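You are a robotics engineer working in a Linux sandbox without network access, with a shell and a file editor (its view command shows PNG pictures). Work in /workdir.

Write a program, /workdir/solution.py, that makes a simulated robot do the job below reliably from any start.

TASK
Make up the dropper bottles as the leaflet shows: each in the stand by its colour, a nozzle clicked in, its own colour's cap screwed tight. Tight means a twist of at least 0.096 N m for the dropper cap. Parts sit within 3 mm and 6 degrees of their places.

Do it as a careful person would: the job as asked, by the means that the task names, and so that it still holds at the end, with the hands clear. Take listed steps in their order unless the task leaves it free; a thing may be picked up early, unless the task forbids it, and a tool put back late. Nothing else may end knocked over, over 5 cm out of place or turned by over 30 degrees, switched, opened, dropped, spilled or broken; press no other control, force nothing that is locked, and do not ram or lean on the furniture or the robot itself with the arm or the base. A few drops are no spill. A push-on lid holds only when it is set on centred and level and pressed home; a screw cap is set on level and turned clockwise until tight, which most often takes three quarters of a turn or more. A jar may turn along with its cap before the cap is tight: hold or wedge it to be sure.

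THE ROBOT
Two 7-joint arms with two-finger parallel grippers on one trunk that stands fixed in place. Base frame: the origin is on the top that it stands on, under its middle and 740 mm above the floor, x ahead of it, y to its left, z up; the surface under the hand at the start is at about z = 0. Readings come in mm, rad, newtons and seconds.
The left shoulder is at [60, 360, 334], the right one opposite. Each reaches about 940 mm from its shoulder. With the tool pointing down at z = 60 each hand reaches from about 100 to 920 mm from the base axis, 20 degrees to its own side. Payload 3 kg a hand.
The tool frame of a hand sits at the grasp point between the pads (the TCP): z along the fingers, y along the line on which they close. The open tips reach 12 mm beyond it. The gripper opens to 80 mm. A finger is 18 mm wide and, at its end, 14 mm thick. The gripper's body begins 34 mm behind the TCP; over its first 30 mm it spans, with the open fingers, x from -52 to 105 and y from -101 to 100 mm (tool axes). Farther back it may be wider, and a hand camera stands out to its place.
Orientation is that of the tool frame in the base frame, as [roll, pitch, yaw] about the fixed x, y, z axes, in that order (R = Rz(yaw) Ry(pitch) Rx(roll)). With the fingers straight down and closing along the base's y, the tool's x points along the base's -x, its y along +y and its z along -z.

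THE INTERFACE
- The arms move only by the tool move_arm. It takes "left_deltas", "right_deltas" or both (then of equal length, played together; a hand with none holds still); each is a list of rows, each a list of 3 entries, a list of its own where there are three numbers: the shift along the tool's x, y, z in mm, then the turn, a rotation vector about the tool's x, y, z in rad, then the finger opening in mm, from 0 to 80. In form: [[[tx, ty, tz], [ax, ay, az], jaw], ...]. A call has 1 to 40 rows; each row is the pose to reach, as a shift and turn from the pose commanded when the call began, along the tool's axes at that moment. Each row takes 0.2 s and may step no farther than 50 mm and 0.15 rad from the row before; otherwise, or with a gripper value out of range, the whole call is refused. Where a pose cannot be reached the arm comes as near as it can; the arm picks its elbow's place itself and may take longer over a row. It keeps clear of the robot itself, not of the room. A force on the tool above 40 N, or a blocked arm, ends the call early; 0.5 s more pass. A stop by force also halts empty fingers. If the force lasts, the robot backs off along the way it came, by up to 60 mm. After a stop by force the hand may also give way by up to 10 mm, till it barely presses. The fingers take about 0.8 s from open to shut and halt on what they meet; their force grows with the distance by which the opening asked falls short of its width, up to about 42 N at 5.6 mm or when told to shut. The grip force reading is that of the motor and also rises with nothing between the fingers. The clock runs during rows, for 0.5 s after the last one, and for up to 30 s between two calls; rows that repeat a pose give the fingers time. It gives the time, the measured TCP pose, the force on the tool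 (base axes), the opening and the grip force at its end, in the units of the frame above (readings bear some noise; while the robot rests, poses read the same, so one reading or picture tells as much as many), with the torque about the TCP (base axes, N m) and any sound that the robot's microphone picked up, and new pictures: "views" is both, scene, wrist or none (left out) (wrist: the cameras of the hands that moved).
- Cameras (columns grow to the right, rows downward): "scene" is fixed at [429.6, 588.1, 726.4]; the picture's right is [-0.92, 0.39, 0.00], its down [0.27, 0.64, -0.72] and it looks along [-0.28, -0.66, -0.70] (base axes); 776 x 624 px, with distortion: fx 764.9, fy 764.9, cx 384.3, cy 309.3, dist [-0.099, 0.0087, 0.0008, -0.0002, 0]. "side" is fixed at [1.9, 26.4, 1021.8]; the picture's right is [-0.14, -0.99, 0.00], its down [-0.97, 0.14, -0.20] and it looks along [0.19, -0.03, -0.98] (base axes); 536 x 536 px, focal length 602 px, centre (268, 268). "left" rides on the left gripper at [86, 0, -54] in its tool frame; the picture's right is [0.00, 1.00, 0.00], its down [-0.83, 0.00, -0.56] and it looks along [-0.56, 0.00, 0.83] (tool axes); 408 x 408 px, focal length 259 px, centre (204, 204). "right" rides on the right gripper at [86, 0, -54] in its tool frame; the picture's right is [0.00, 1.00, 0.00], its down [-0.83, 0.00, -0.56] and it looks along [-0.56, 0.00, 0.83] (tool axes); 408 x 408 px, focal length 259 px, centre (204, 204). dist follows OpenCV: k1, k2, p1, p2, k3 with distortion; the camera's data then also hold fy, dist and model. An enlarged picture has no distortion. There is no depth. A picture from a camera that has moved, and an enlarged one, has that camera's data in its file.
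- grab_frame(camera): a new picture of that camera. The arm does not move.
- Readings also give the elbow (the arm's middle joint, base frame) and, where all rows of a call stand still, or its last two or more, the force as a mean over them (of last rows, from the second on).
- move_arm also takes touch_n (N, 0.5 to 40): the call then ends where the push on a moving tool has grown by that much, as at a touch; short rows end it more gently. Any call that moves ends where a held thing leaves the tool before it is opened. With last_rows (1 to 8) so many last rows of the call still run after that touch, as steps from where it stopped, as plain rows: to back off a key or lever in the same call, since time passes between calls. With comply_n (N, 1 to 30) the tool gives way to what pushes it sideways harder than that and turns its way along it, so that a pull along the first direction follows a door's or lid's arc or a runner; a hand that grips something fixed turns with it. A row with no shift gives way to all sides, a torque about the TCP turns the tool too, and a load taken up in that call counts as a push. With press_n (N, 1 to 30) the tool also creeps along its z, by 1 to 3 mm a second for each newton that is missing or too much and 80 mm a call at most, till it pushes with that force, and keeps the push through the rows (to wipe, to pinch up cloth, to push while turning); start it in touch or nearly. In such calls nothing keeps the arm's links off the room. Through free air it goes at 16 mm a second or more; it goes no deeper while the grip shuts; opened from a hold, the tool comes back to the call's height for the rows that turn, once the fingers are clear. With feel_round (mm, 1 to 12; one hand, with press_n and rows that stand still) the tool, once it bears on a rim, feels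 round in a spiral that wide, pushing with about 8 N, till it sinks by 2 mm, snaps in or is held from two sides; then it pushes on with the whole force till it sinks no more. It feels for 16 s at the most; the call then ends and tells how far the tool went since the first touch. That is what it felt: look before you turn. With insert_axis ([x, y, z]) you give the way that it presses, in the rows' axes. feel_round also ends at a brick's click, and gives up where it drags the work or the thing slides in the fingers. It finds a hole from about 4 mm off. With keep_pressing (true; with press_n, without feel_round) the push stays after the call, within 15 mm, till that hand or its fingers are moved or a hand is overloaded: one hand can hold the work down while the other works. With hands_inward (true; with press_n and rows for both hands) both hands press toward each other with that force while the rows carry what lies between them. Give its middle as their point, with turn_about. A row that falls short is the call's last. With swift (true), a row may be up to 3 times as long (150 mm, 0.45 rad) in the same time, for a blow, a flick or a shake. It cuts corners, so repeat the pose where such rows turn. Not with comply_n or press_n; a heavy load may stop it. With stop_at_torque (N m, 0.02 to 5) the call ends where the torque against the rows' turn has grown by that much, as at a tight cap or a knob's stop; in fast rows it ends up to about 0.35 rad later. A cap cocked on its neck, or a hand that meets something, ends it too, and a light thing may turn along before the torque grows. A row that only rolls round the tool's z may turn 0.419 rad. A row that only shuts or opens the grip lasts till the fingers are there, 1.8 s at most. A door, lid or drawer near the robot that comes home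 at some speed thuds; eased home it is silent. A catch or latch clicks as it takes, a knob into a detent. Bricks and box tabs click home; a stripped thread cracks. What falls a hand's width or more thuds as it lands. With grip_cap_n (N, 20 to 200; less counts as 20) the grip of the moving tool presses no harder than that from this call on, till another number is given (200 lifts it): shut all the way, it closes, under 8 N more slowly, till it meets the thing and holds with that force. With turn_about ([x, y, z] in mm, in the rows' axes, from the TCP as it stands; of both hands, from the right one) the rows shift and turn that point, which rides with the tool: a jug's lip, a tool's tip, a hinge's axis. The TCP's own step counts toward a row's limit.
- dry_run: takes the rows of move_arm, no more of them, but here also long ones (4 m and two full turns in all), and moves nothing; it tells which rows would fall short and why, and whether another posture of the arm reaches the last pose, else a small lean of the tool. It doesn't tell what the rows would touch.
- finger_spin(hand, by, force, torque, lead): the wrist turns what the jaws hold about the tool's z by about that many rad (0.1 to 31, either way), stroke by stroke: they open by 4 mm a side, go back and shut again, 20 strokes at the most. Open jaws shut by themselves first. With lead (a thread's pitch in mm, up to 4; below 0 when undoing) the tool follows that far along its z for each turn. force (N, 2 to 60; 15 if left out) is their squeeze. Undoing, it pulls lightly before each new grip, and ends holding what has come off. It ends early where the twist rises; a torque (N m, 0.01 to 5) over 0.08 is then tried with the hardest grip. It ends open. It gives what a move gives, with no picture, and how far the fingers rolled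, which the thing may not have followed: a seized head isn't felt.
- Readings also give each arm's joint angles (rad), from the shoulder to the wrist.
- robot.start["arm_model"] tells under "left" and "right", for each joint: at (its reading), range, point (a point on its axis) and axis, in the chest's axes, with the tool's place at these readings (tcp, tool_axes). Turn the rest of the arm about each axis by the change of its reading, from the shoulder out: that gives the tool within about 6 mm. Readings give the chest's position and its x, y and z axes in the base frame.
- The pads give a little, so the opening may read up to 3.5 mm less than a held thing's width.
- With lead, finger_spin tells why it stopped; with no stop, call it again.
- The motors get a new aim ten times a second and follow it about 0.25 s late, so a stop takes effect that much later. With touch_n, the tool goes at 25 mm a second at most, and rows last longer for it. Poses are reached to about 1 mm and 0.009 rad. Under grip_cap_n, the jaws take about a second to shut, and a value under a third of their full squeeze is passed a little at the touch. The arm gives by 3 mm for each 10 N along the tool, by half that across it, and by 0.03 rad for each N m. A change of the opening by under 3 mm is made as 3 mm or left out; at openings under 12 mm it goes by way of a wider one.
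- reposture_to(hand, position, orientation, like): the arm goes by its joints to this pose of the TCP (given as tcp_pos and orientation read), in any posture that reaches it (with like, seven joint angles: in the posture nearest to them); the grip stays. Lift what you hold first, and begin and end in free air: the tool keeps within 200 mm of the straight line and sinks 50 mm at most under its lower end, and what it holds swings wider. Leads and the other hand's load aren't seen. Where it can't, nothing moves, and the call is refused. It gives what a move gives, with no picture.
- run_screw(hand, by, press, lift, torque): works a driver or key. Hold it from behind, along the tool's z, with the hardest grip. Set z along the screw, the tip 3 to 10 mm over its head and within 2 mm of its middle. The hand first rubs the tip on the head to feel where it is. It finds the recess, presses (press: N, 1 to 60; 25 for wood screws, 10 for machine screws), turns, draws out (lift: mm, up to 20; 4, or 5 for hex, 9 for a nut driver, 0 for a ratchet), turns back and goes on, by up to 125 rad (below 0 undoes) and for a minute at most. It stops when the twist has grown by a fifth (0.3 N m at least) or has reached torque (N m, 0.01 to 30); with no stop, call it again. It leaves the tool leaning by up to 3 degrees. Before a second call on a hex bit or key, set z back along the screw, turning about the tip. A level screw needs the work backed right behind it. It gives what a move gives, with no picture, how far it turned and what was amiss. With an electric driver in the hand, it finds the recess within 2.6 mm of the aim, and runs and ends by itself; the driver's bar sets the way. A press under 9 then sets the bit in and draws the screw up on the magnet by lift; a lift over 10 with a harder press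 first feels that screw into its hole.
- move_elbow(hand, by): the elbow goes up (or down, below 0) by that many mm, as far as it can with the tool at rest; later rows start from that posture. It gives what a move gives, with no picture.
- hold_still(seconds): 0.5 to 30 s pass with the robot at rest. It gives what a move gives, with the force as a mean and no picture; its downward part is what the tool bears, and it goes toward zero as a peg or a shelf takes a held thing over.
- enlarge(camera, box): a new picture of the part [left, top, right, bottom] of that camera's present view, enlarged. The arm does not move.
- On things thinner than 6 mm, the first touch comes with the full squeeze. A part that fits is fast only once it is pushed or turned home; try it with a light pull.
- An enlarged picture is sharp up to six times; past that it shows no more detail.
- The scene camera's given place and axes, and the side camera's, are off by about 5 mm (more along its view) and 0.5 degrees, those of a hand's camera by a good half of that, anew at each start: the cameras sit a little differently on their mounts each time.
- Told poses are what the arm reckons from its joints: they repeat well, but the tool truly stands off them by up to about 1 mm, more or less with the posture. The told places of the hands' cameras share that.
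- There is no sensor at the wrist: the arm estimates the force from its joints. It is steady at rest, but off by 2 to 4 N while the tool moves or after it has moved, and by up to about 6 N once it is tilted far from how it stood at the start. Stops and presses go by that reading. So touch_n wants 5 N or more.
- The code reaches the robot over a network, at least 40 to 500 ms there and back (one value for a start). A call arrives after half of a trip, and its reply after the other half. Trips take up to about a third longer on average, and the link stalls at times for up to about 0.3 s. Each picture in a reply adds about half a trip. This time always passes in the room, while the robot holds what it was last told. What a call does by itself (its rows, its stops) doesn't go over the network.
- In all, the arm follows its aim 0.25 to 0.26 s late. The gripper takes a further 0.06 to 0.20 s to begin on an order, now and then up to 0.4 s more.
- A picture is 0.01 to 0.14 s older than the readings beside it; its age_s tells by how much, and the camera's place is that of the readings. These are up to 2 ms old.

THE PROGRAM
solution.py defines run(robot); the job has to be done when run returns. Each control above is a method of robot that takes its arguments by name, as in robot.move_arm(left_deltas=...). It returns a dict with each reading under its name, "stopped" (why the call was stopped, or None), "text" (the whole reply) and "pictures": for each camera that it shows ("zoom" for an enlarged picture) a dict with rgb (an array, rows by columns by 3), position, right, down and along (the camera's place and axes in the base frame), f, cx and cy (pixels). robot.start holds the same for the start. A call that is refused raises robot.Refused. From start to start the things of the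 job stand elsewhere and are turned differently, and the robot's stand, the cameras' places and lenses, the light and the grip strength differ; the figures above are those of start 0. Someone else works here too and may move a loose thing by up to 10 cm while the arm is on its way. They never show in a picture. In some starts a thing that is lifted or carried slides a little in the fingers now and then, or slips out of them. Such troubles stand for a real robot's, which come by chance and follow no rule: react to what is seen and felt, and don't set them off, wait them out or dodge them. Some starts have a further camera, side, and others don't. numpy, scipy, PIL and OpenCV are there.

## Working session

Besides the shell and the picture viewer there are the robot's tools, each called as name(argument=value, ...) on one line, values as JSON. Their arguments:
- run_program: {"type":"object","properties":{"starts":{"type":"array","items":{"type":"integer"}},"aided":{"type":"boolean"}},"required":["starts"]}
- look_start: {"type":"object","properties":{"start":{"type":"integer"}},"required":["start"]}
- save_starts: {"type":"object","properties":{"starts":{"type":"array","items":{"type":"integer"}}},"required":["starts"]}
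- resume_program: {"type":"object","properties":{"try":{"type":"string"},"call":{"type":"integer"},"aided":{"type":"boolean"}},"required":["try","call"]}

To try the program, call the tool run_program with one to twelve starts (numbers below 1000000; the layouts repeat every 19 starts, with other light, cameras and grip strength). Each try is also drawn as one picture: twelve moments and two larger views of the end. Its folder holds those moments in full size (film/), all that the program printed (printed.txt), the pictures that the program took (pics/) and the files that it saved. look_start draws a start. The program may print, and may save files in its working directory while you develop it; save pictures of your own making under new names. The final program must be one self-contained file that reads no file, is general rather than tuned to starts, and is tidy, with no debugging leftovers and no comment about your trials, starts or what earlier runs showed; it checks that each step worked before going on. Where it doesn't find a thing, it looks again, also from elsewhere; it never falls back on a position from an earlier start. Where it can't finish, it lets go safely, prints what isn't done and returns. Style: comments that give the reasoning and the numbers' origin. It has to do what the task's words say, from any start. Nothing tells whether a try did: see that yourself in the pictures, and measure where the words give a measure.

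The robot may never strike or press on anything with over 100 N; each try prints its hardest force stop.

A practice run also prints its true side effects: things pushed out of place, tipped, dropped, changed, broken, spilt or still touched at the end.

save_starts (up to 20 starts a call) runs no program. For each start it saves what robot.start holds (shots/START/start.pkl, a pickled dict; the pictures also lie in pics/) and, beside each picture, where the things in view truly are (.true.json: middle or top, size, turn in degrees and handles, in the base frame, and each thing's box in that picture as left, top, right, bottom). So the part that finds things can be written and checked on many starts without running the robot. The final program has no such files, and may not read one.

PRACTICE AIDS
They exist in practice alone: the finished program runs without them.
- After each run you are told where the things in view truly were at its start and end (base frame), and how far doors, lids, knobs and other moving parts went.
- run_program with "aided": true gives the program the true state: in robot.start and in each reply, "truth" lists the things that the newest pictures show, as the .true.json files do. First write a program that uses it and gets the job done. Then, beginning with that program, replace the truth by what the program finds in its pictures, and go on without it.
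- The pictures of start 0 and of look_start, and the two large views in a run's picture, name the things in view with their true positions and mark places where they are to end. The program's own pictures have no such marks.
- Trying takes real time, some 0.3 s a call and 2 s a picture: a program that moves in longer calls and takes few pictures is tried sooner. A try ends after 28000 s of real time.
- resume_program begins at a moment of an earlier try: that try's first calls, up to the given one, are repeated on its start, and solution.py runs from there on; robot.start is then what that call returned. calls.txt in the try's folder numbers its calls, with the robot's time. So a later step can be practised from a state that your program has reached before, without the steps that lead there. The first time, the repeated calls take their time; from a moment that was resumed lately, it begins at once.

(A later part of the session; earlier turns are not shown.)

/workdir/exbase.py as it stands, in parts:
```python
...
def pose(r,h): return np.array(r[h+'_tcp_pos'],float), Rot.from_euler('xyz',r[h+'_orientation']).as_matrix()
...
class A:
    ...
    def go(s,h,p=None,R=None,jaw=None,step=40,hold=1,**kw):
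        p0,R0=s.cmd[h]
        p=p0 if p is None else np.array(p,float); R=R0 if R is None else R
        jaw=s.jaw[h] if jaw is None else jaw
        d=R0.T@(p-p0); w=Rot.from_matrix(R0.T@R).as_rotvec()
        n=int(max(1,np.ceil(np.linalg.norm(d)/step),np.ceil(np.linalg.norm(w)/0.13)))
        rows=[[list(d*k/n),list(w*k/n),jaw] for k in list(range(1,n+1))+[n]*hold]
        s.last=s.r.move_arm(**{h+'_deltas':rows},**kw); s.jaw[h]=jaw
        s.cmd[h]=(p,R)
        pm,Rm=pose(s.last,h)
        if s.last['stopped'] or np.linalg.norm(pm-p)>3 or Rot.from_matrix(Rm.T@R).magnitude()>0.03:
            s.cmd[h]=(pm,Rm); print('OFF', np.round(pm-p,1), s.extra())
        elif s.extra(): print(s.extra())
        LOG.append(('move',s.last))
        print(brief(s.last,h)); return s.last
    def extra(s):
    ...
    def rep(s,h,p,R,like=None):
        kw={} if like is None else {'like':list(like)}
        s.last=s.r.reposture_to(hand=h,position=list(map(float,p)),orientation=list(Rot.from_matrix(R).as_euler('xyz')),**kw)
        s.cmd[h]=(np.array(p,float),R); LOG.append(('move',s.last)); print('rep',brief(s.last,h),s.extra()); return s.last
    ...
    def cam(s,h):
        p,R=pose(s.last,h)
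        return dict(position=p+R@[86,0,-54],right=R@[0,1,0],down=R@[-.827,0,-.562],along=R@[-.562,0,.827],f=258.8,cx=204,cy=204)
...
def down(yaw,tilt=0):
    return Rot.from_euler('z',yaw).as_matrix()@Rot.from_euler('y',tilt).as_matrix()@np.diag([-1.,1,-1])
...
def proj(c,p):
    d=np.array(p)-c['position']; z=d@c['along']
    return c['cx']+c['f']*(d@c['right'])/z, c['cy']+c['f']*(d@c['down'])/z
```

View /workdir/v/a.png

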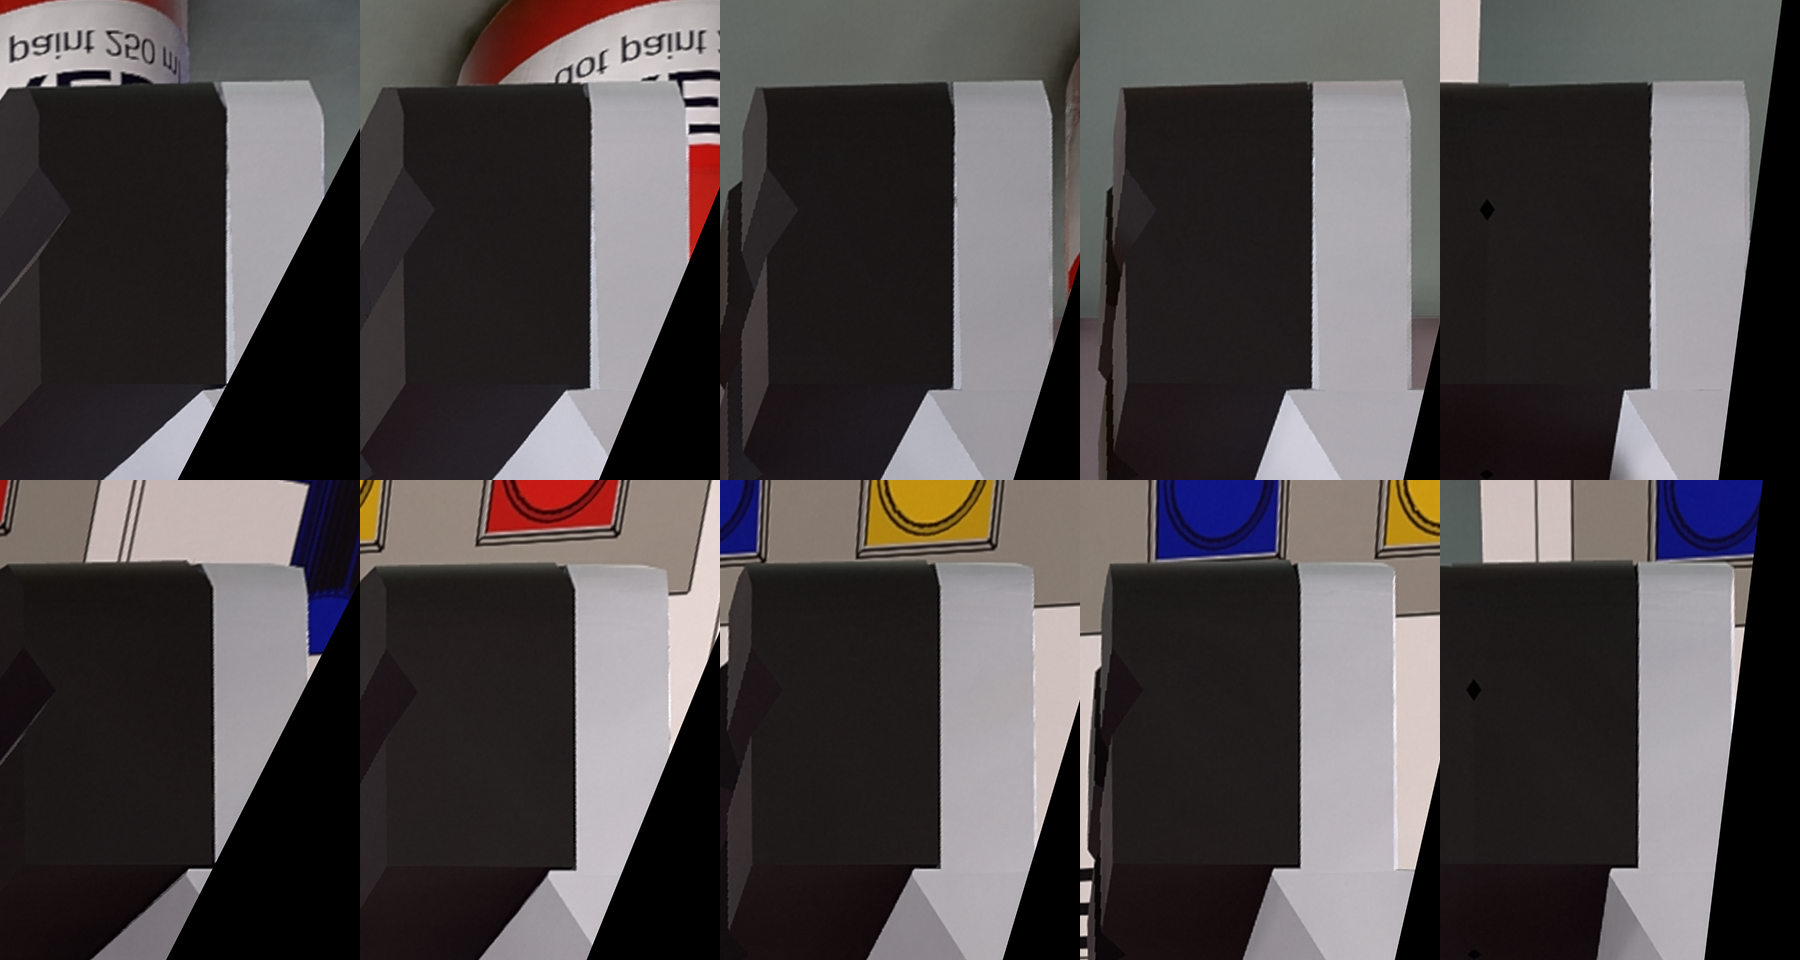

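```bash
cd /workdir; python3 - <<'E'
import pickle,numpy as np
from scipy.spatial.transform import Rotation as Rot
np.set_printoptions(precision=2,suppress=True,linewidth=160)
for f in ('runs/004_start1/log.pkl','runs/003_start1/log.pkl'):
  L=pickle.load(open(f,'rb'))
  for e in L:
    if e[0] in('move','start'):
      d=e[1]
      for h in('right','left'):
        if h in d['pictures']:
            c=d['pictures'][h]; p,R=np.array(d[h+'_tcp_pos']),Rot.from_euler('xyz',d[h+'_orientation']).as_matrix()
            off=(c['position']-p)@R
            print(h,p,d[h+'_orientation'],off,R@(off-[86.3,0,-54.1]))
E
```

```text
right [ 472.7 -309.8  332.1] [3.142, 0.0, 3.141] [ 85.7   -0.57 -54.2 ] [ 0.6  -0.57  0.1 ]
left [566.2 146.8 330.8] [3.141, 0.0, 3.14] [ 85.3   0.2 -53.9] [ 1.    0.19 -0.2 ]
right [349.9  29.6 165.5] [3.142, 0.0, 3.14] [ 85.5   -0.76 -54.2 ] [ 0.8  -0.76  0.1 ]
right [349.8  29.6 165.7] [3.14, -0.002, -1.572] [ 86.61  -0.62 -54.13] [ 0.62 -0.31  0.03]
right [349.8  28.8 195.8] [-3.14, -0.002, -0.539] [ 87.13   0.07 -54.13] [ 0.67 -0.49  0.03]
right [360.6  46.5 246. ] [-3.14, 0.004, -2.144] [ 86.48  -0.94 -53.84] [ 0.69 -0.66 -0.25]
right [349.6  29.3 195.8] [3.14, -0.002, 2.342] [ 85.18   0.22 -54.03] [ 0.94 -0.65 -0.07]
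right [390.2  29.5 286.8] [3.138, -0.002, -3.14] [ 85.61  -0.77 -54.03] [ 0.69 -0.77 -0.07]
right [ 330.1 -174.5  119.6] [-3.14, -0.002, -3.139] [ 85.51  -0.87 -54.43] [ 0.79 -0.86  0.33]
right [ 472.7 -309.8  332.1] [3.142, 0.0, 3.141] [ 85.7   -0.57 -54.2 ] [ 0.6  -0.57  0.1 ]
left [566.2 146.8 330.8] [3.141, 0.0, 3.14] [ 85.3   0.2 -53.9] [ 1.    0.19 -0.2 ]
right [329.8 -84.8 414.8] [-3.141, 0.787, -1.573] [ 86.67  -0.95 -54.51] [ 0.95 -0.56  0.03]
left [329.9   0.7 329.4] [-3.141, 0.785, 1.571] [ 86.5    0.89 -54.06] [ 0.89  0.11 -0.17]
right [330.  -42.6 372.3] [-3.141, 0.787, -1.574] [ 86.53  -0.55 -54.8 ] [ 0.55 -0.66  0.33]
right [330.  -15.6 345.9] [3.14, 0.787, -1.574] [ 86.89  -0.63 -54.73] [ 0.63 -0.86  0.03]
right [329.9 -84.9 414.8] [2.356, 0.004, -3.142] [ 85.73  -0.48 -54.71] [ 0.57 -0.77  0.1 ]
right [329.4 -42.8 372.6] [2.356, 0.004, -3.14] [ 85.51  -0.22 -54.45] [ 0.79 -0.4   0.1 ]
right [330.  -15.5 345.6] [2.356, 0.004, -3.14] [ 85.81  -0.22 -54.73] [ 0.49 -0.6   0.3 ]
right [ 340.1 -148.   388.7] [1.925, 0.735, 3.129] [ 85.85  -0.65 -54.52] [ 0.64 -0.63 -0.05]
right [ 342.  -150.9  385.3] [1.916, 0.798, -3.131] [ 85.73  -0.55 -54.78] [ 0.61 -0.82  0.21]
```

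```bash
cd /workdir; cat > kin.py <<'E'
import numpy as np
def rodrigues(axis,ang):
    K=np.array([[0,-axis[2],axis[1]],[axis[2],0,-axis[0]],[-axis[1],axis[0],0]])
    return np.eye(3)+np.sin(ang)[...,None,None]*K+(1-np.cos(ang))[...,None,None]*(K@K)
class Chain:
    def __init__(s,start,h):
        m=start['arm_model'][h]; c=np.array(start['chest position'])
        s.at=np.array(m['at']); s.lo,s.hi=np.array(m['range']).T; s.pt=np.array(m['point'])+c; s.ax=np.array(m['axis']); s.ax/=np.linalg.norm(s.ax,axis=1)[:,None]
        s.tcp=np.array(m['tcp'])+c; s.R=np.array(m['tool_axes']).T
    def fk(s,q):
        q=np.atleast_2d(q); R=np.tile(np.eye(3),(len(q),1,1)); t=np.zeros((len(q),3)); P=[];A=[]
        for j in range(7):
            P.append(R@s.pt[j]+t); A.append(R@s.ax[j])
            R2=R@rodrigues(s.ax[j],q[:,j]-s.at[j]); t=P[-1]-R2@s.pt[j]; R=R2
        return R@s.tcp+t,R@s.R,np.stack(P,1),np.stack(A,1)
E
python3 - <<'E'
import pickle,numpy as np
from kin import *
from scipy.spatial.transform import Rotation as Rot
np.set_printoptions(precision=2,suppress=True,linewidth=160)
L=pickle.load(open('runs/003_start1/log.pkl','rb'))
for h in('left','right'):
  C=Chain(L[0][1],h)
  for e in L[::5]:
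    if e[0]=='move':
        d=e[1]; p,R,_,_=C.fk(d[h+'_joint angles']); print(h,p[0]-d[h+'_tcp_pos'],Rot.from_matrix(R[0].T@Rot.from_euler('xyz',d[h+'_orientation']).as_matrix()).as_rotvec()*57.3)
  p,R,P,A=C.fk(np.zeros(7)); print(P[0],A[0],p,R)
E
cat exbase.py > solution.py; cat >> solution.py <<'E'
def run(robot):
    a=A(robot)
    def still():
        a.last=robot.hold_still(seconds=0.5)
    def shot(tag,h,p=None,half=34):
        if p is None: r=robot.grab_frame(camera=h); pic=r['pictures'][h]
        else:
            u,v=proj(a.cam(h),p); u=int(np.clip(u,half,408-half)); v=int(np.clip(v,half,408-half))
            pic=robot.enlarge(camera=h,box=[u-half,v-half,u+half,v+half])['pictures']['zoom']
        D.append((tag,h,{k:v for k,v in a.last.items() if k not in('pictures','text')},pic))
    D=[]
    for h,s in(('left',1),('right',-1)):
        p,R=a.cmd[h]; a.go(h,[p[0]-20,p[1],400],R)
    for h,s in(('left',1),('right',-1)):
        a.rep(h,[350,s*300,400],down(0,0.55))
    for h,s in(('left',1),('right',-1)):
        still(); shot('survey',h)
        for jaw in (16,80):
            a.go(h,jaw=jaw,hold=5); still()
            p,R=pose(a.last,h)
            if jaw>20:
                for sg in (-1,1): shot('finger',h,p+R@[8,sg*(jaw/2+7),2],40)
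            else: shot('finger',h,p+R@[8,0,2],70)
        a.go(h,[330,s*280,400],down(0,0.05)); still(); shot('survey',h)
        a.go(h,[350,s*70,400],down(0,0.45)); still(); shot('survey',h)
        a.go(h,[350,s*300,400],down(0,0.55))
    pickle.dump((robot.start['truth'] if 'truth' in robot.start else None,D),open('log.pkl','wb'))
E
```

```text
left [-0.31 -0.49  0.46] [-0.04 -0.01 -0.08]
left [-0.3  -0.26 -0.17] [-0.02 -0.01 -0.06]
left [-0.4  -0.26  0.03] [-0.02 -0.01 -0.11]
left [ 0.04 -0.04  0.19] [ 0.04 -0.02  0.08]
[[  60.1   360.    334.1 ]
 [  60.1   360.    334.1 ]
 [  60.09  360.04  650.11]
 [ 142.6   359.99  650.15]
 [  60.05  359.97 1034.15]
 [  60.05  359.97 1034.15]
 [ -27.94  359.95 1141.17]] [[ 0.  0. -1.]
 [-0.  1.  0.]
 [ 0.  0. -1.]
 [-0.  1. -0.]
 [ 0. -0. -1.]
 [-0.  1. -0.]
 [ 0. -0. -1.]] [[ -27.92  359.95 1241.17]] [[[ 1. -0. -0.]
  [ 0.  1.  0.]
  [ 0. -0.  1.]]]
right [ 0.31 -0.06 -0.1 ] [ 0.05 -0.04  0.03]
right [ 0.67 -0.49  0.13] [-0.05  0.01 -0.1 ]
right [ 0.3  -0.22  0.22] [0.04 0.   0.05]
right [ 0.1  -0.08  0.26] [-0.03 -0.03 -0.04]
[[  60.1  -360.    334.1 ]
 [  60.1  -360.    334.1 ]
 [  60.12 -360.04  650.08]
 [ 142.6  -360.03  650.12]
 [  60.12 -360.02 1034.1 ]
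 [  60.12 -360.02 1034.1 ]
 [ -27.9  -360.04 1141.06]] [[ 0.  0.  1.]
 [ 0.  1.  0.]
 [ 0. -0.  1.]
 [ 0.  1.  0.]
 [-0. -0.  1.]
 [ 0.  1.  0.]
 [-0. -0.  1.]] [[ -27.93 -360.   1241.06]] [[[ 1.  0. -0.]
  [-0.  1. -0.]
  [ 0.  0.  1.]]]
```

run_program(starts=[0,15], aided=true)

```text
start 0: the program ran to its end; ended at 41 s after 36 calls; force stops 0; side effects: none; picture: runs/005_start0/film.png
truly, at the start (base frame, mm): bottle stand middle [172.0, 28.0, 13.0], turned 131.0 degrees; paint bottle middle [129.0, 237.0, 39.0], turned 61.0 degrees; paint bottle middle [321.0, 211.0, 39.0], turned 42.0 degrees; paint bottle middle [238.0, 222.0, 39.0], turned -115.0 degrees; dropper nozzle middle [138.0, -169.0, 6.0], turned 164.0 degrees; dropper cap middle [357.0, -293.0, 13.0], turned -48.0 degrees; dropper nozzle middle [327.0, -87.0, 6.0], turned 26.0 degrees; dropper cap middle [257.0, -365.0, 13.0], turned 110.0 degrees; dropper nozzle middle [367.0, -227.0, 6.0], turned -22.0 degrees; dropper cap middle [253.0, -273.0, 13.0], turned 103.0 degrees; dropper leaflet middle [503.0, 30.0, 133.0], turned -89.0 degrees; paint pot middle [530.0, -470.0, 44.0], turned -93.0 degrees; paint pot middle [480.0, -560.0, 44.0], turned -66.0 degrees; box lid middle [495.0, 460.0, 147.0], turned -90.0 degrees; storage box middle [495.0, 460.0, 76.0], turned -90.0 degrees
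truly, at the end (base frame, mm): bottle stand middle [172.0, 28.0, 13.0], turned 131.0 degrees; paint bottle middle [129.0, 237.0, 39.0], turned 61.0 degrees; paint bottle middle [321.0, 211.0, 39.0], turned 42.0 degrees; paint bottle middle [238.0, 222.0, 39.0], turned -115.0 degrees; dropper nozzle middle [138.0, -169.0, 6.0], turned 164.0 degrees; dropper cap middle [357.0, -293.0, 13.0], turned -48.0 degrees; dropper nozzle middle [327.0, -87.0, 6.0], turned 26.0 degrees; dropper cap middle [257.0, -365.0, 13.0], turned 110.0 degrees; dropper nozzle middle [367.0, -227.0, 6.0], turned -22.0 degrees; dropper cap middle [253.0, -273.0, 13.0], turned 103.0 degrees; box lid middle [495.0, 460.0, 147.0], turned -90.0 degrees; storage box middle [495.0, 460.0, 76.0], turned -90.0 degrees; nozzle holder middle [213.0, -195.0, 8.0], turned -86.0 degrees; paint pot middle [530.0, -470.0, 44.0], turned -93.0 degrees; dropper leaflet middle [503.0, 30.0, 133.0], turned -89.0 degrees
t=1.4 left p=[527.3, 115.9, 399.7] o=[-3.142, 0.0, 3.142] F=[0.6, 0.1, 0.7] M=[-0.15, 0.07, -0.07] w=80.0 g=0.1 q=[0.382, -0.103, 0.096, 2.012, 0.01, 1.232, 0.475] stop=None
t=2.8 right p=[503.2, -346.3, 400.0] o=[-3.142, 0.0, -3.142] F=[-1.1, 0.7, -1.3] M=[-0.04, -0.11, -0.14] w=80.0 g=0.1 q=[0.019, -0.36, 0.01, 2.274, 0.003, 1.227, 0.026] stop=None
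rep t=4.5 left p=[350.1, 300.3, 400.4] o=[-3.139, -0.543, -3.14] F=[0.5, -0.3, 0.1] M=[0.13, 0.12, -0.07] w=80.0 g=0.0 q=[0.255, -0.461, -0.094, 2.321, 0.058, 1.813, 0.182] stop=None []
rep t=6.1 right p=[349.8, -299.9, 400.4] o=[3.14, -0.545, 3.14] F=[2.4, -0.4, -1.2] M=[0.29, 0.26, 0.0] w=80.0 g=0.0 q=[0.072, -0.459, 0.063, 2.32, 0.094, 1.82, 0.119] stop=None []
t=9.9 left p=[349.9, 299.8, 400.2] o=[3.142, -0.546, -3.14] F=[0.8, -0.3, 0.1] M=[0.1, 0.17, -0.1] w=15.6 g=0.0 q=[0.255, -0.459, -0.094, 2.321, 0.056, 1.815, 0.183] stop=None
t=13.6 left p=[349.9, 299.8, 400.2] o=[3.142, -0.546, -3.14] F=[0.8, -0.5, 0.2] M=[0.13, 0.16, -0.09] w=79.8 g=0.1 q=[0.255, -0.459, -0.094, 2.321, 0.056, 1.815, 0.183] stop=None
t=16.8 left p=[330.4, 280.0, 399.7] o=[3.138, -0.051, -3.137] F=[0.3, 1.0, -0.1] M=[-0.02, 0.08, 0.02] w=79.8 g=0.0 q=[0.241, -0.871, 0.028, 2.628, 0.033, 1.435, 0.258] stop=None
t=20.1 left p=[350.1, 69.4, 399.9] o=[-3.14, -0.452, 3.137] F=[0.0, -0.4, 1.5] M=[-0.2, -0.1, 0.02] w=79.8 g=0.0 q=[0.372, -0.244, 0.251, 2.124, 0.312, 1.634, 0.56] stop=None
t=23.4 left p=[349.3, 300.8, 399.8] o=[-3.138, -0.551, 3.142] F=[0.6, 0.1, 0.9] M=[-0.02, 0.0, -0.08] w=79.8 g=0.1 q=[0.188, -0.454, -0.04, 2.32, 0.072, 1.82, 0.157] stop=None
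t=27.4 right p=[350.2, -300.0, 400.3] o=[3.14, -0.546, -3.141] F=[1.7, -0.9, -0.7] M=[0.23, 0.27, 0.01] w=16.1 g=0.0 q=[0.072, -0.456, 0.063, 2.318, 0.094, 1.822, 0.119] stop=None
t=31.1 right p=[350.2, -300.0, 400.2] o=[3.14, -0.546, -3.141] F=[1.7, -0.8, -0.8] M=[0.22, 0.27, 0.02] w=80.0 g=0.1 q=[0.072, -0.456, 0.063, 2.318, 0.094, 1.82, 0.119] stop=None
t=34.3 right p=[330.1, -279.9, 399.8] o=[-3.14, -0.047, -3.142] F=[0.9, -0.4, 0.6] M=[0.15, -0.04, 0.0] w=80.0 g=0.0 q=[0.105, -0.881, 0.133, 2.628, 0.11, 1.44, 0.171] stop=None
t=37.6 right p=[349.4, -69.8, 400.1] o=[-3.138, -0.449, 3.14] F=[0.0, -0.9, -0.3] M=[0.07, -0.03, -0.08] w=80.0 g=0.0 q=[0.213, -0.26, 0.396, 2.124, 0.337, 1.646, 0.538] stop=None
t=41.0 right p=[349.5, -300.6, 400.2] o=[3.138, -0.548, 3.14] F=[0.9, 1.3, -2.0] M=[-0.09, 0.48, -0.04] w=80.0 g=0.1 q=[0.049, -0.459, 0.079, 2.32, 0.099, 1.824, 0.11] stop=None

start 15: the program ran to its end; ended at 43 s after 36 calls; force stops 0; side effects: none; picture: runs/005_start15/film.png
truly, at the start (base frame, mm): bottle stand middle [262.0, 211.0, 13.0], turned -170.0 degrees; paint bottle middle [177.0, 427.0, 39.0], turned -105.0 degrees; paint bottle middle [386.0, 336.0, 39.0], turned -57.0 degrees; paint bottle middle [280.0, 377.0, 39.0], turned 100.0 degrees; dropper nozzle middle [96.0, 128.0, 6.0], turned -148.0 degrees; dropper cap middle [427.0, -88.0, 13.0], turned 0.0 degrees; dropper nozzle middle [384.0, 88.0, 6.0], turned -17.0 degrees; dropper cap middle [109.0, -21.0, 13.0], turned -93.0 degrees; dropper nozzle middle [459.0, 30.0, 6.0], turned 42.0 degrees; dropper cap middle [179.0, -107.0, 13.0], turned 11.0 degrees; dropper leaflet middle [601.0, 198.0, 133.0], turned -93.0 degrees; box lid middle [595.0, 660.0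, 147.0], turned -90.0 degrees; nozzle holder middle [330.0, 25.0, 8.0], turned -90.0 degrees; storage box middle [595.0, 660.0, 76.0], turned -90.0 degrees; paint pot middle [630.0, -270.0, 44.0], turned -93.0 degrees
truly, at the end (base frame, mm): bottle stand middle [262.0, 211.0, 13.0], turned -170.0 degrees; paint bottle middle [177.0, 427.0, 39.0], turned -105.0 degrees; paint bottle middle [386.0, 336.0, 39.0], turned -57.0 degrees; paint bottle middle [280.0, 377.0, 39.0], turned 100.0 degrees; dropper nozzle middle [96.0, 128.0, 6.0], turned -148.0 degrees; dropper cap middle [427.0, -88.0, 13.0], turned 0.0 degrees; dropper nozzle middle [384.0, 88.0, 6.0], turned -17.0 degrees; dropper cap middle [109.0, -21.0, 13.0], turned -93.0 degrees; dropper nozzle middle [459.0, 30.0, 6.0], turned 42.0 degrees; dropper cap middle [179.0, -107.0, 13.0], turned 11.0 degrees; dropper leaflet middle [601.0, 198.0, 133.0], turned -93.0 degrees; paint pot middle [580.0, -360.0, 44.0], turned -66.0 degrees
4 left p=[395.0, 527.8, 399.7] o=[-3.141, 0.002, 3.138] F=[-1.6, -2.6, -0.7] M=[0.39, -0.23, -0.15] w=79.9 g=0.1 q=[-0.433, -0.581, -0.026, 2.457, -0.014, 1.264, -0.454] stop=None
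t=3.0 right p=[494.0, 80.2, 400.2] o=[3.142, 0.002, -3.14] F=[0.0, 0.7, 0.6] M=[-0.04, 0.04, 0.0] w=79.9 g=0.0 q=[0.705, 0.182, 0.096, 1.662, -0.019, 1.299, 0.805] stop=None
rep t=4.6 left p=[350.1, 299.3, 399.4] o=[-3.141, -0.545, -3.142] F=[1.4, -0.5, 2.3] M=[-0.02, -0.06, -0.19] w=79.9 g=0.1 q=[0.037, -0.459, 0.094, 2.32, 0.101, 1.82, 0.106] stop=None []
rep t=7.2 right p=[350.2, -299.3, 399.6] o=[-3.14, -0.553, 3.14] F=[-0.7, 0.2, -0.1] M=[0.04, 0.01, -0.09] w=79.9 g=0.1 q=[0.236, -0.45, -0.075, 2.316, 0.061, 1.82, 0.176] stop=None []
t=11.0 left p=[350.1, 299.7, 399.8] o=[3.14, -0.553, 3.142] F=[2.3, -0.7, 0.1] M=[0.0, 0.09, -0.24] w=16.2 g=0.1 q=[0.035, -0.452, 0.094, 2.314, 0.099, 1.827, 0.106] stop=None
t=14.7 left p=[350.1, 299.7, 399.7] o=[3.14, -0.553, 3.142] F=[2.2, -0.8, 0.1] M=[0.0, 0.09, -0.24] w=79.9 g=0.0 q=[0.035, -0.452, 0.094, 2.314, 0.099, 1.827, 0.106] stop=None
t=17.8 left p=[330.4, 280.4, 400.2] o=[-3.141, -0.05, 3.142] F=[0.4, -1.1, 0.3] M=[0.18, 0.24, -0.2] w=79.9 g=0.1 q=[0.075, -0.881, 0.152, 2.623, 0.127, 1.445, 0.148] stop=None
t=21.2 left p=[350.2, 69.7, 399.6] o=[3.136, -0.45, 3.141] F=[0.4, -1.4, 2.4] M=[0.1, 0.0, -0.09] w=79.9 g=0.0 q=[0.178, -0.26, 0.428, 2.121, 0.34, 1.651, 0.529] stop=None
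t=24.5 left p=[349.5, 300.4, 400.2] o=[3.14, -0.546, -3.138] F=[-0.6, -3.7, 2.3] M=[0.38, -0.32, -0.34] w=79.9 g=0.1 q=[0.021, -0.459, 0.106, 2.318, 0.103, 1.826, 0.103] stop=None
t=29.0 right p=[350.3, -300.5, 400.3] o=[-3.14, -0.553, 3.14] F=[-0.1, 0.2, 3.0] M=[0.09, 0.03, 0.0] w=16.2 g=0.1 q=[0.234, -0.452, -0.077, 2.316, 0.059, 1.822, 0.175] stop=None
t=32.8 right p=[350.3, -300.5, 400.3] o=[-3.14, -0.553, 3.14] F=[-0.2, 0.2, 3.0] M=[0.08, 0.02, -0.02] w=79.5 g=0.0 q=[0.234, -0.452, -0.077, 2.316, 0.059, 1.822, 0.175] stop=None
t=35.8 right p=[329.5, -280.0, 400.0] o=[-3.14, -0.05, 3.14] F=[-0.9, 1.0, 0.2] M=[0.01, -0.04, 0.06] w=79.5 g=0.1 q=[0.243, -0.873, 0.028, 2.627, 0.033, 1.436, 0.257] stop=None
t=39.2 right p=[350.0, -69.8, 400.2] o=[3.14, -0.452, -3.14] F=[-0.5, -0.6, 0.3] M=[-0.01, -0.06, -0.01] w=79.5 g=0.1 q=[0.372, -0.246, 0.251, 2.126, 0.312, 1.634, 0.564] stop=None
t=42.5 right p=[349.8, -300.0, 400.5] o=[3.141, -0.55, 3.14] F=[0.4, 0.6, -0.4] M=[-0.07, 0.14, 0.08] w=79.5 g=0.0 q=[0.188, -0.454, -0.038, 2.318, 0.07, 1.82, 0.161] stop=None
```

```bash
cd /workdir; ls runs
```

```text
002_start0
003_start1
004_start1
005_start0
005_start15
```

```bash
cd /workdir; python3 - <<'E'
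import pickle,numpy as np,cv2
rows=[]
for s in (0,15):
    T,D=pickle.load(open(f'runs/005_start{s}/log.pkl','rb'))
    ims=[d[3]['rgb'][...,::-1] for d in D if d[0]=='survey']
    f=[d[3]['rgb'][...,::-1] for d in D if d[0]=='finger']
    rows+= [np.hstack(ims[:3]+[f[0]]),np.hstack(ims[3:]+[f[4]])]
cv2.imwrite('v/a.png',np.vstack(rows))
E
```

```text
(no output)
```

View /workdir/v/a.png

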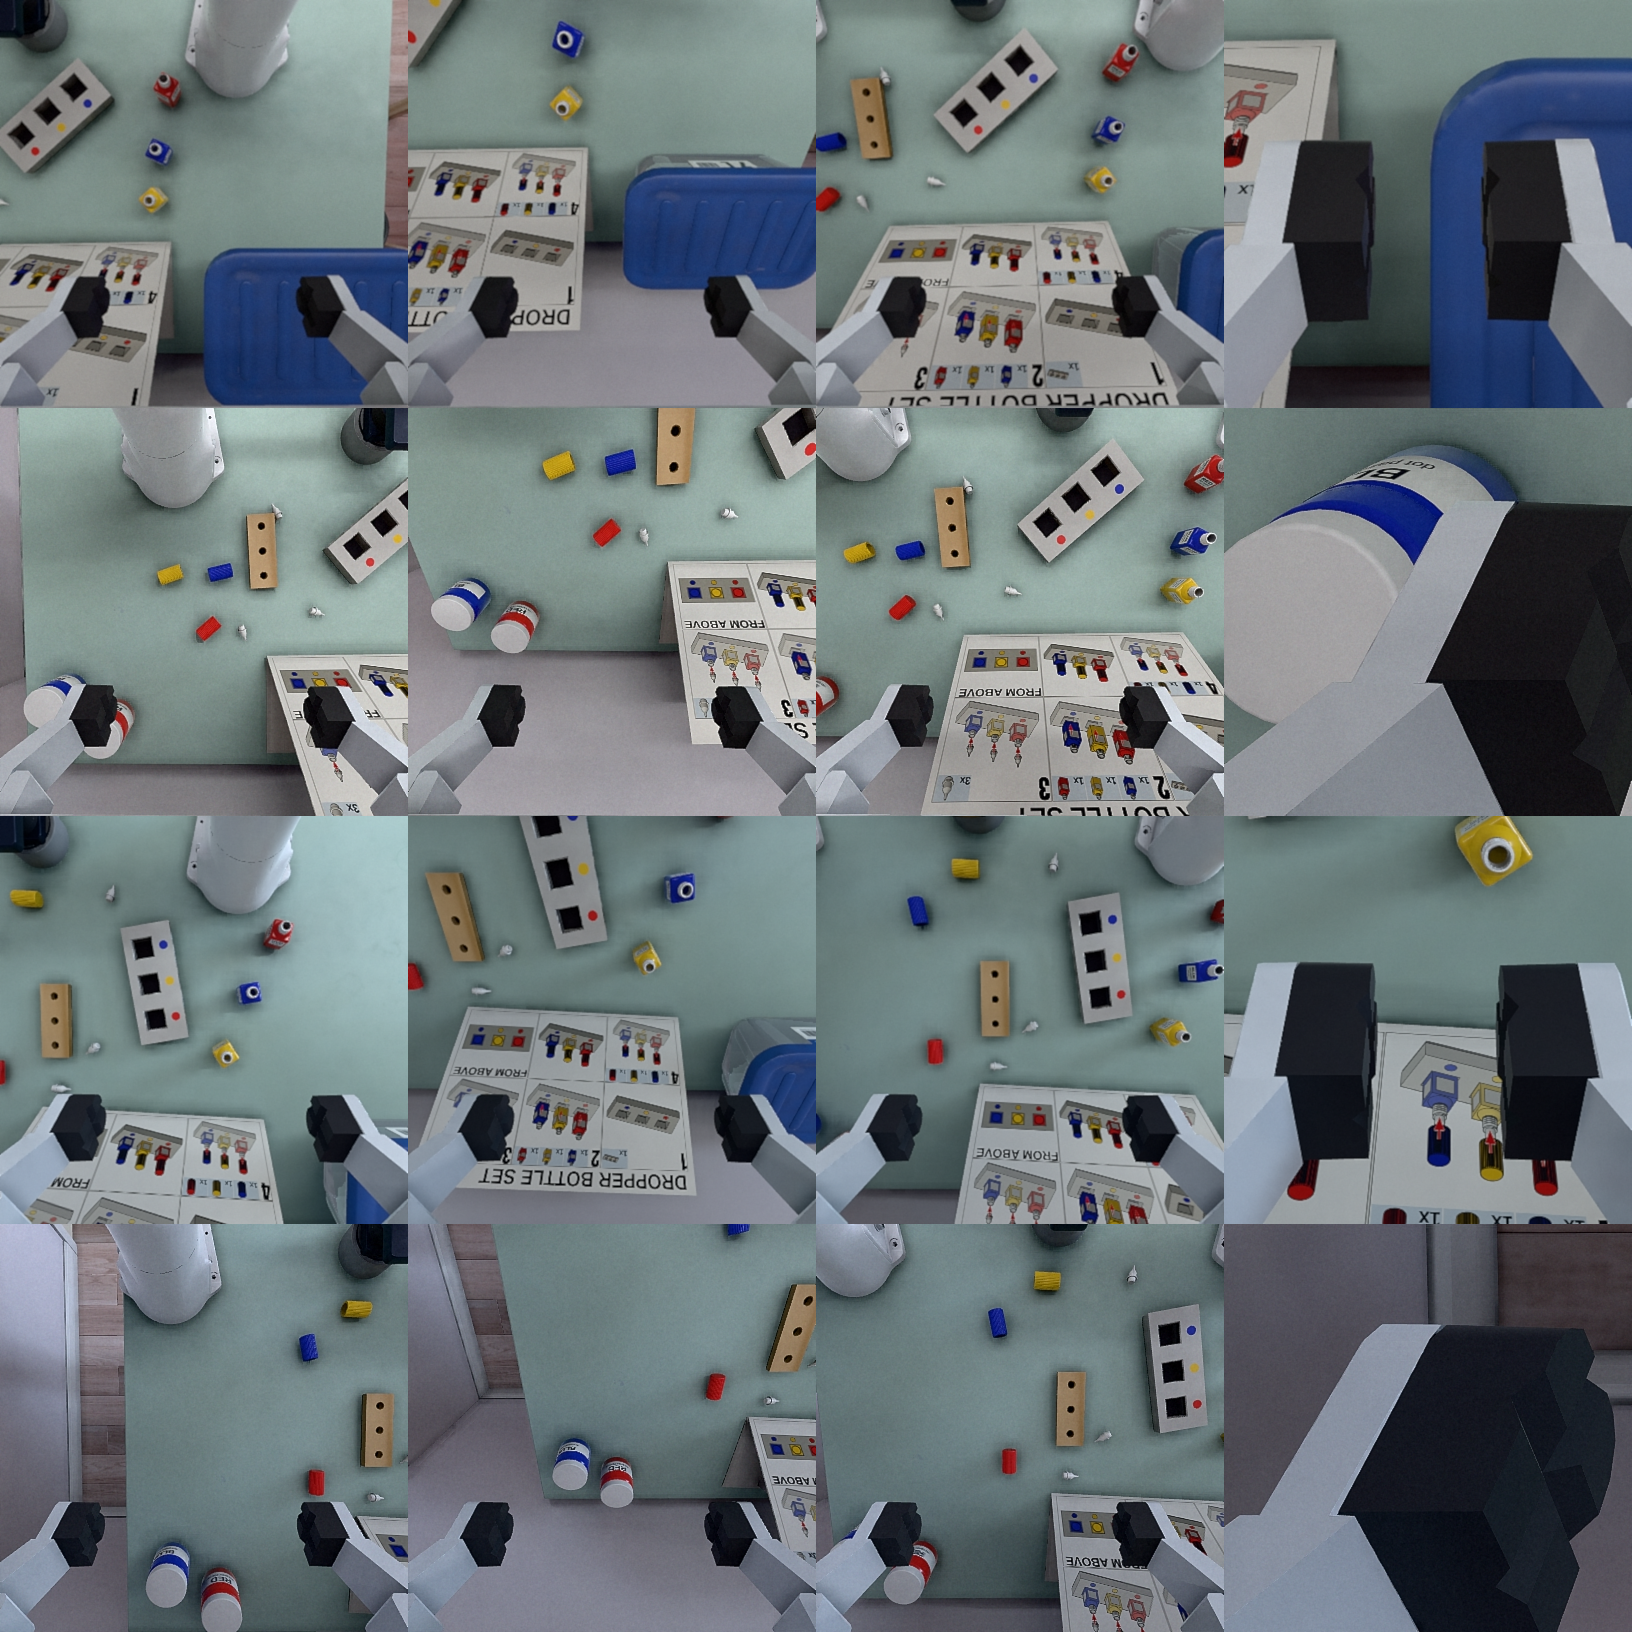

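```bash
cd /workdir; sed -i 's/^        print(brief(s.last,h)); return s.last/        return s.last/; s/print(.rep.,brief(s.last,h),s.extra()); //' exbase.py
cat exbase.py > solution.py; cat >> solution.py <<'E'
def run(robot):
    a=A(robot)
    T=robot.start['truth']; T=T['things'] if isinstance(T,dict) else T
    def still():
        a.last=robot.hold_still(seconds=0.5)
    def shot(tag,h,p=None,half=34):
        if p is None: r=robot.grab_frame(camera=h); pic=r['pictures'][h]
        else:
            u,v=proj(a.cam(h),p); u=int(np.clip(u,half,408-half)); v=int(np.clip(v,half,408-half))
            r=robot.enlarge(camera=h,box=[u-half,v-half,u+half,v+half]); pic=r['pictures']['zoom']
        D.append((tag,h,{k:v for k,v in a.last.items() if k not in('pictures','text')},pic))
    def survey(h):
        still(); shot('survey',h)
        for t in T:
            if t['name'] in('dropper nozzle','dropper cap'):
                u,v=proj(a.cam(h),t['centre'])
                if 20<u<388 and 20<v<270: shot('part',h,t['centre'])
    D=[]
    st=[t for t in T if t['name']=='bottle stand'][0]
    for h,s in(('left',1),('right',-1)):
        p,R=a.cmd[h]; a.go(h,[p[0]-20,p[1],400],R)
    for h,s in(('left',1),('right',-1)):
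        a.rep(h,[350,s*330,400],down(0,0.55))
    for h,s in(('left',1),('right',-1)):
        survey(h)
        for jaw in (16,80):
            a.go(h,jaw=jaw,hold=5); still()
            p,R=pose(a.last,h)
            if jaw>20:
                for sg in (-1,1): shot('finger',h,p+R@[8,sg*(jaw/2+7),2],40)
            else: shot('finger',h,p+R@[8,0,2],70)
        a.go(h,[330,s*280,400],down(0,0.05)); still(); shot('survey',h)
        a.go(h,[350,s*70,400],down(0,0.45)); survey(h)
        S=np.array(st['centre'])+[0,0,13]; y=np.radians(st['yaw']); ex=np.array([np.cos(y),np.sin(y),0]); ey=np.array([-ex[1],ex[0],0]); S=S-28*ey
        for yaw,z in ((0,270),(1.4,170),(0,170),(-1.4,170),(-0.3,270)):
            a.go(h,S+[0,0,z],down(yaw-s*0.6)); still()
            for k in (-1,0,1): shot('dot%d'%(k+1),h,S+k*64*ex)
        a.go(h,[350,s*330,400],down(0,0.55))
    pickle.dump((T,D),open('log.pkl','wb'))
E
```

```text
(no output)
```

run_program(starts=[3,4,8,10,16], aided=true)

```text
start 3: the program ran to its end; ended at 136 s after 103 calls; force stops 0; side effects: none; picture: runs/006_start3/film.png
truly, at the start (base frame, mm): bottle stand middle [311.0, 5.0, 13.0], turned -90.0 degrees; paint bottle middle [96.0, 80.0, 39.0], turned -172.0 degrees; paint bottle middle [276.0, 207.0, 39.0], turned 44.0 degrees; paint bottle middle [205.0, 67.0, 39.0], turned 20.0 degrees; dropper nozzle middle [210.0, -149.0, 6.0], turned 144.0 degrees; dropper cap middle [401.0, -243.0, 13.0], turned 9.0 degrees; dropper nozzle middle [285.0, -220.0, 6.0], turned 165.0 degrees; dropper cap middle [190.0, -295.0, 13.0], turned -9.0 degrees; dropper nozzle middle [414.0, 11.0, 6.0], turned 45.0 degrees; dropper cap middle [271.0, -319.0, 13.0], turned 173.0 degrees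; dropper leaflet middle [549.0, -19.0, 133.0], turned -89.0 degrees; paint pot middle [630.0, -470.0, 44.0], turned -93.0 degrees; box lid middle [595.0, 460.0, 147.0], turned -90.0 degrees; paint pot middle [580.0, -560.0, 44.0], turned -66.0 degrees; nozzle holder middle [330.0, -175.0, 8.0], turned -90.0 degrees; storage box middle [595.0, 460.0, 76.0], turned -90.0 degrees
truly, at the end (base frame, mm): bottle stand middle [311.0, 5.0, 13.0], turned -90.0 degrees; paint bottle middle [96.0, 80.0, 39.0], turned -172.0 degrees; paint bottle middle [276.0, 207.0, 39.0], turned 44.0 degrees; paint bottle middle [205.0, 67.0, 39.0], turned 20.0 degrees; dropper nozzle middle [210.0, -149.0, 6.0], turned 144.0 degrees; dropper cap middle [401.0, -243.0, 13.0], turned 9.0 degrees; dropper nozzle middle [285.0, -220.0, 6.0], turned 165.0 degrees; dropper cap middle [190.0, -295.0, 13.0], turned -9.0 degrees; dropper nozzle middle [414.0, 11.0, 6.0], turned 45.0 degrees; dropper cap middle [271.0, -319.0, 13.0], turned 173.0 degrees; box lid middle [595.0, 460.0, 147.0], turned -90.0 degrees; nozzle holder middle [330.0, -175.0, 8.0], turned -90.0 degrees; storage box middle [595.0, 460.0, 76.0], turned -90.0 degrees
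['head pan, tilt: [-0.038, 1.19]']
['head pan, tilt: [-0.038, 1.19]']
['head pan, tilt: [-0.038, 1.19]']
['head pan, tilt: [-0.038, 1.19]']
['head pan, tilt: [-0.038, 1.19]']
['head pan, tilt: [-0.038, 1.19]']
['head pan, tilt: [-0.038, 1.19]']
['head pan, tilt: [-0.038, 1.19]']
['head pan, tilt: [-0.038, 1.19]']
['head pan, tilt: [-0.038, 1.19]']
['head pan, tilt: [-0.038, 1.19]']
['head pan, tilt: [-0.038, 1.19]']
['head pan, tilt: [-0.038, 1.19]']
['head pan, tilt: [-0.038, 1.19]']
['head pan, tilt: [-0.038, 1.19]']
['head pan, tilt: [-0.038, 1.19]']
['head pan, tilt: [-0.038, 1.19]']
['head pan, tilt: [-0.038, 1.19]']
['head pan, tilt: [-0.038, 1.19]']
['head pan, tilt: [-0.038, 1.19]']
['head pan, tilt: [-0.038, 1.19]']
['head pan, tilt: [-0.038, 1.19]']

start 4: the program ran to its end; ended at 106 s after 104 calls; force stops 0; side effects: none; picture: runs/006_start4/film.png
truly, at the start (base frame, mm): bottle stand middle [305.0, 58.0, 13.0], turned -19.0 degrees; paint bottle middle [145.0, 209.0, 39.0], turned -179.0 degrees; paint bottle middle [375.0, 171.0, 39.0], turned 7.0 degrees; paint bottle middle [245.0, 205.0, 39.0], turned -113.0 degrees; dropper nozzle middle [199.0, -96.0, 13.0], turned -147.0 degrees; dropper cap middle [386.0, -271.0, 13.0], turned -54.0 degrees; dropper nozzle middle [244.0, -180.0, 6.0], turned -2.0 degrees; dropper cap middle [85.0, -122.0, 13.0], turned 138.0 degrees; dropper nozzle middle [410.0, -192.0, 6.0], turned -61.0 degrees; dropper cap middle [301.0, -230.0, 13.0], turned -138.0 degrees; dropper leaflet middle [536.0, 71.0, 133.0], turned -90.0 degrees; paint pot middle [580.0, -420.0, 44.0], turned -93.0 degrees; paint pot middle [530.0, -510.0, 44.0], turned -66.0 degrees; box lid middle [545.0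, 510.0, 147.0], turned -90.0 degrees
truly, at the end (base frame, mm): bottle stand middle [305.0, 58.0, 13.0], turned -19.0 degrees; paint bottle middle [145.0, 209.0, 39.0], turned -179.0 degrees; paint bottle middle [375.0, 171.0, 39.0], turned 7.0 degrees; paint bottle middle [245.0, 205.0, 39.0], turned -113.0 degrees; dropper nozzle middle [199.0, -96.0, 13.0], turned -147.0 degrees; dropper cap middle [386.0, -271.0, 13.0], turned -54.0 degrees; dropper nozzle middle [244.0, -180.0, 6.0], turned -2.0 degrees; dropper cap middle [85.0, -122.0, 13.0], turned 138.0 degrees; dropper nozzle middle [410.0, -192.0, 6.0], turned -61.0 degrees; dropper cap middle [301.0, -230.0, 13.0], turned -138.0 degrees; box lid middle [545.0, 510.0, 147.0], turned -90.0 degrees; storage box middle [545.0, 510.0, 76.0], turned -90.0 degrees; paint pot middle [580.0, -420.0, 44.0], turned -93.0 degrees; paint pot middle [530.0, -510.0, 44.0], turned -66.0 degrees; dropper leaflet middle [536.0, 71.0, 133.0], turned -90.0 degrees

start 8: the program ran to its end; ended at 96 s after 101 calls; force stops 0; side effects: none; picture: runs/006_start8/film.png
truly, at the start (base frame, mm): bottle stand middle [308.0, 86.0, 13.0], turned -114.0 degrees; paint bottle middle [171.0, 193.0, 39.0], turned -74.0 degrees; paint bottle middle [406.0, 269.0, 39.0], turned 73.0 degrees; paint bottle middle [272.0, 264.0, 39.0], turned -114.0 degrees; dropper nozzle middle [285.0, -229.0, 6.0], turned -44.0 degrees; dropper cap middle [547.0, -246.0, 13.0], turned 102.0 degrees; dropper nozzle middle [281.0, -77.0, 26.0], turned -86.0 degrees; dropper cap middle [180.0, -154.0, 13.0], turned -73.0 degrees; dropper nozzle middle [355.0, -53.0, 6.0], turned 23.0 degrees; dropper cap middle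 [391.0, -204.0, 13.0], turned -80.0 degrees; dropper leaflet middle [592.0, 145.0, 133.0], turned -85.0 degrees; paint pot middle [630.0, -370.0, 44.0], turned -93.0 degrees; paint pot middle [580.0, -460.0, 44.0], turned -66.0 degrees; box lid middle [595.0, 560.0, 147.0], turned -90.0 degrees; nozzle holder middle [281.0, -77.0, 8.0], turned -86.0 degrees; storage box middle [595.0, 560.0, 76.0], turned -90.0 degrees
truly, at the end (base frame, mm): bottle stand middle [308.0, 86.0, 13.0], turned -114.0 degrees; paint bottle middle [171.0, 193.0, 39.0], turned -74.0 degrees; paint bottle middle [406.0, 269.0, 39.0], turned 73.0 degrees; paint bottle middle [272.0, 264.0, 39.0], turned -114.0 degrees; dropper nozzle middle [285.0, -229.0, 6.0], turned -44.0 degrees; dropper cap middle [547.0, -246.0, 13.0], turned 102.0 degrees; dropper nozzle middle [281.0, -77.0, 26.0], turned -86.0 degrees; dropper cap middle [180.0, -154.0, 13.0], turned -73.0 degrees; dropper nozzle middle [355.0, -53.0, 6.0], turned 23.0 degrees; dropper cap middle [391.0, -204.0, 13.0], turned -80.0 degrees; box lid middle [595.0, 560.0, 147.0], turned -90.0 degrees; dropper leaflet middle [592.0, 145.0, 133.0], turned -85.0 degrees; paint pot middle [580.0, -460.0, 44.0], turned -66.0 degrees

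start 10: the program ran to its end; ended at 87 s after 102 calls; force stops 0; side effects: none; picture: runs/006_start10/film.png
truly, at the start (base frame, mm): bottle stand middle [356.0, 26.0, 13.0], turned -106.0 degrees; paint bottle middle [271.0, 301.0, 39.0], turned 19.0 degrees; paint bottle middle [270.0, 212.0, 39.0], turned -111.0 degrees; paint bottle middle [213.0, 81.0, 39.0], turned 143.0 degrees; dropper nozzle middle [124.0, -143.0, 6.0], turned -149.0 degrees; dropper cap middle [245.0, -280.0, 13.0], turned -18.0 degrees; dropper nozzle middle [372.0, -265.0, 6.0], turned -121.0 degrees; dropper cap middle [373.0, -328.0, 13.0], turned -51.0 degrees; dropper nozzle middle [437.0, -164.0, 6.0], turned 49.0 degrees; dropper cap middle [206.0, -139.0, 13.0], turned -156.0 degrees; dropper leaflet middle [608.0, -112.0, 133.0], turned -91.0 degrees; nozzle holder middle [330.0, -175.0, 8.0], turned -90.0 degrees; paint pot middle [630.0, -470.0, 44.0], turned -93.0 degrees; paint pot middle [580.0, -560.0, 44.0], turned -66.0 degrees; box lid middle [595.0, 460.0, 147.0], turned -90.0 degrees; storage box middle [595.0, 460.0, 76.0], turned -90.0 degrees
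truly, at the end (base frame, mm): bottle stand middle [356.0, 26.0, 13.0], turned -106.0 degrees; paint bottle middle [271.0, 301.0, 39.0], turned 19.0 degrees; paint bottle middle [270.0, 212.0, 39.0], turned -111.0 degrees; paint bottle middle [213.0, 81.0, 39.0], turned 143.0 degrees; dropper nozzle middle [124.0, -143.0, 6.0], turned -149.0 degrees; dropper cap middle [245.0, -280.0, 13.0], turned -18.0 degrees; dropper nozzle middle [372.0, -265.0, 6.0], turned -121.0 degrees; dropper cap middle [373.0, -328.0, 13.0], turned -51.0 degrees; dropper nozzle middle [437.0, -164.0, 6.0], turned 49.0 degrees; dropper cap middle [206.0, -139.0, 13.0], turned -156.0 degrees; box lid middle [595.0, 460.0, 147.0], turned -90.0 degrees; nozzle holder middle [330.0, -175.0, 8.0], turned -90.0 degrees; storage box middle [595.0, 460.0, 76.0], turned -90.0 degrees

start 16: the program ran to its end; ended at 114 s after 105 calls; force stops 0; side effects: none; picture: runs/006_start16/film.png
truly, at the start (base frame, mm): bottle stand middle [231.0, 80.0, 13.0], turned -84.0 degrees; paint bottle middle [159.0, 450.0, 39.0], turned 105.0 degrees; paint bottle middle [326.0, 251.0, 39.0], turned 10.0 degrees; paint bottle middle [233.0, 331.0, 39.0], turned 31.0 degrees; dropper nozzle middle [126.0, 5.0, 6.0], turned 64.0 degrees; dropper cap middle [397.0, -151.0, 13.0], turned 138.0 degrees; dropper nozzle middle [304.0, -110.0, 6.0], turned -54.0 degrees; dropper cap middle [150.0, -153.0, 13.0], turned 140.0 degrees; dropper nozzle middle [321.0, -42.0, 6.0], turned 121.0 degrees; dropper cap middle [291.0, -194.0, 13.0], turned -111.0 degrees; box lid middle [545.0, 560.0, 147.0], turned -90.0 degrees; dropper leaflet middle [545.0, 122.0, 133.0], turned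 -86.0 degrees; paint pot middle [580.0, -370.0, 44.0], turned -93.0 degrees; storage box middle [545.0, 560.0, 76.0], turned -90.0 degrees; nozzle holder middle [280.0, -75.0, 8.0], turned -90.0 degrees
truly, at the end (base frame, mm): bottle stand middle [231.0, 80.0, 13.0], turned -84.0 degrees; paint bottle middle [159.0, 450.0, 39.0], turned 105.0 degrees; paint bottle middle [326.0, 251.0, 39.0], turned 10.0 degrees; paint bottle middle [233.0, 331.0, 39.0], turned 31.0 degrees; dropper nozzle middle [126.0, 5.0, 6.0], turned 64.0 degrees; dropper cap middle [397.0, -151.0, 13.0], turned 138.0 degrees; dropper nozzle middle [304.0, -110.0, 6.0], turned -54.0 degrees; dropper cap middle [150.0, -153.0, 13.0], turned 140.0 degrees; dropper nozzle middle [321.0, -42.0, 6.0], turned 121.0 degrees; dropper cap middle [291.0, -194.0, 13.0], turned -111.0 degrees; box lid middle [545.0, 560.0, 147.0], turned -90.0 degrees; paint pot middle [530.0, -460.0, 44.0], turned -66.0 degrees; dropper leaflet middle [545.0, 122.0, 133.0], turned -86.0 degrees; paint pot middle [580.0, -370.0, 44.0], turned -93.0 degrees; storage box middle [545.0, 560.0, 76.0], turned -90.0 degrees
```

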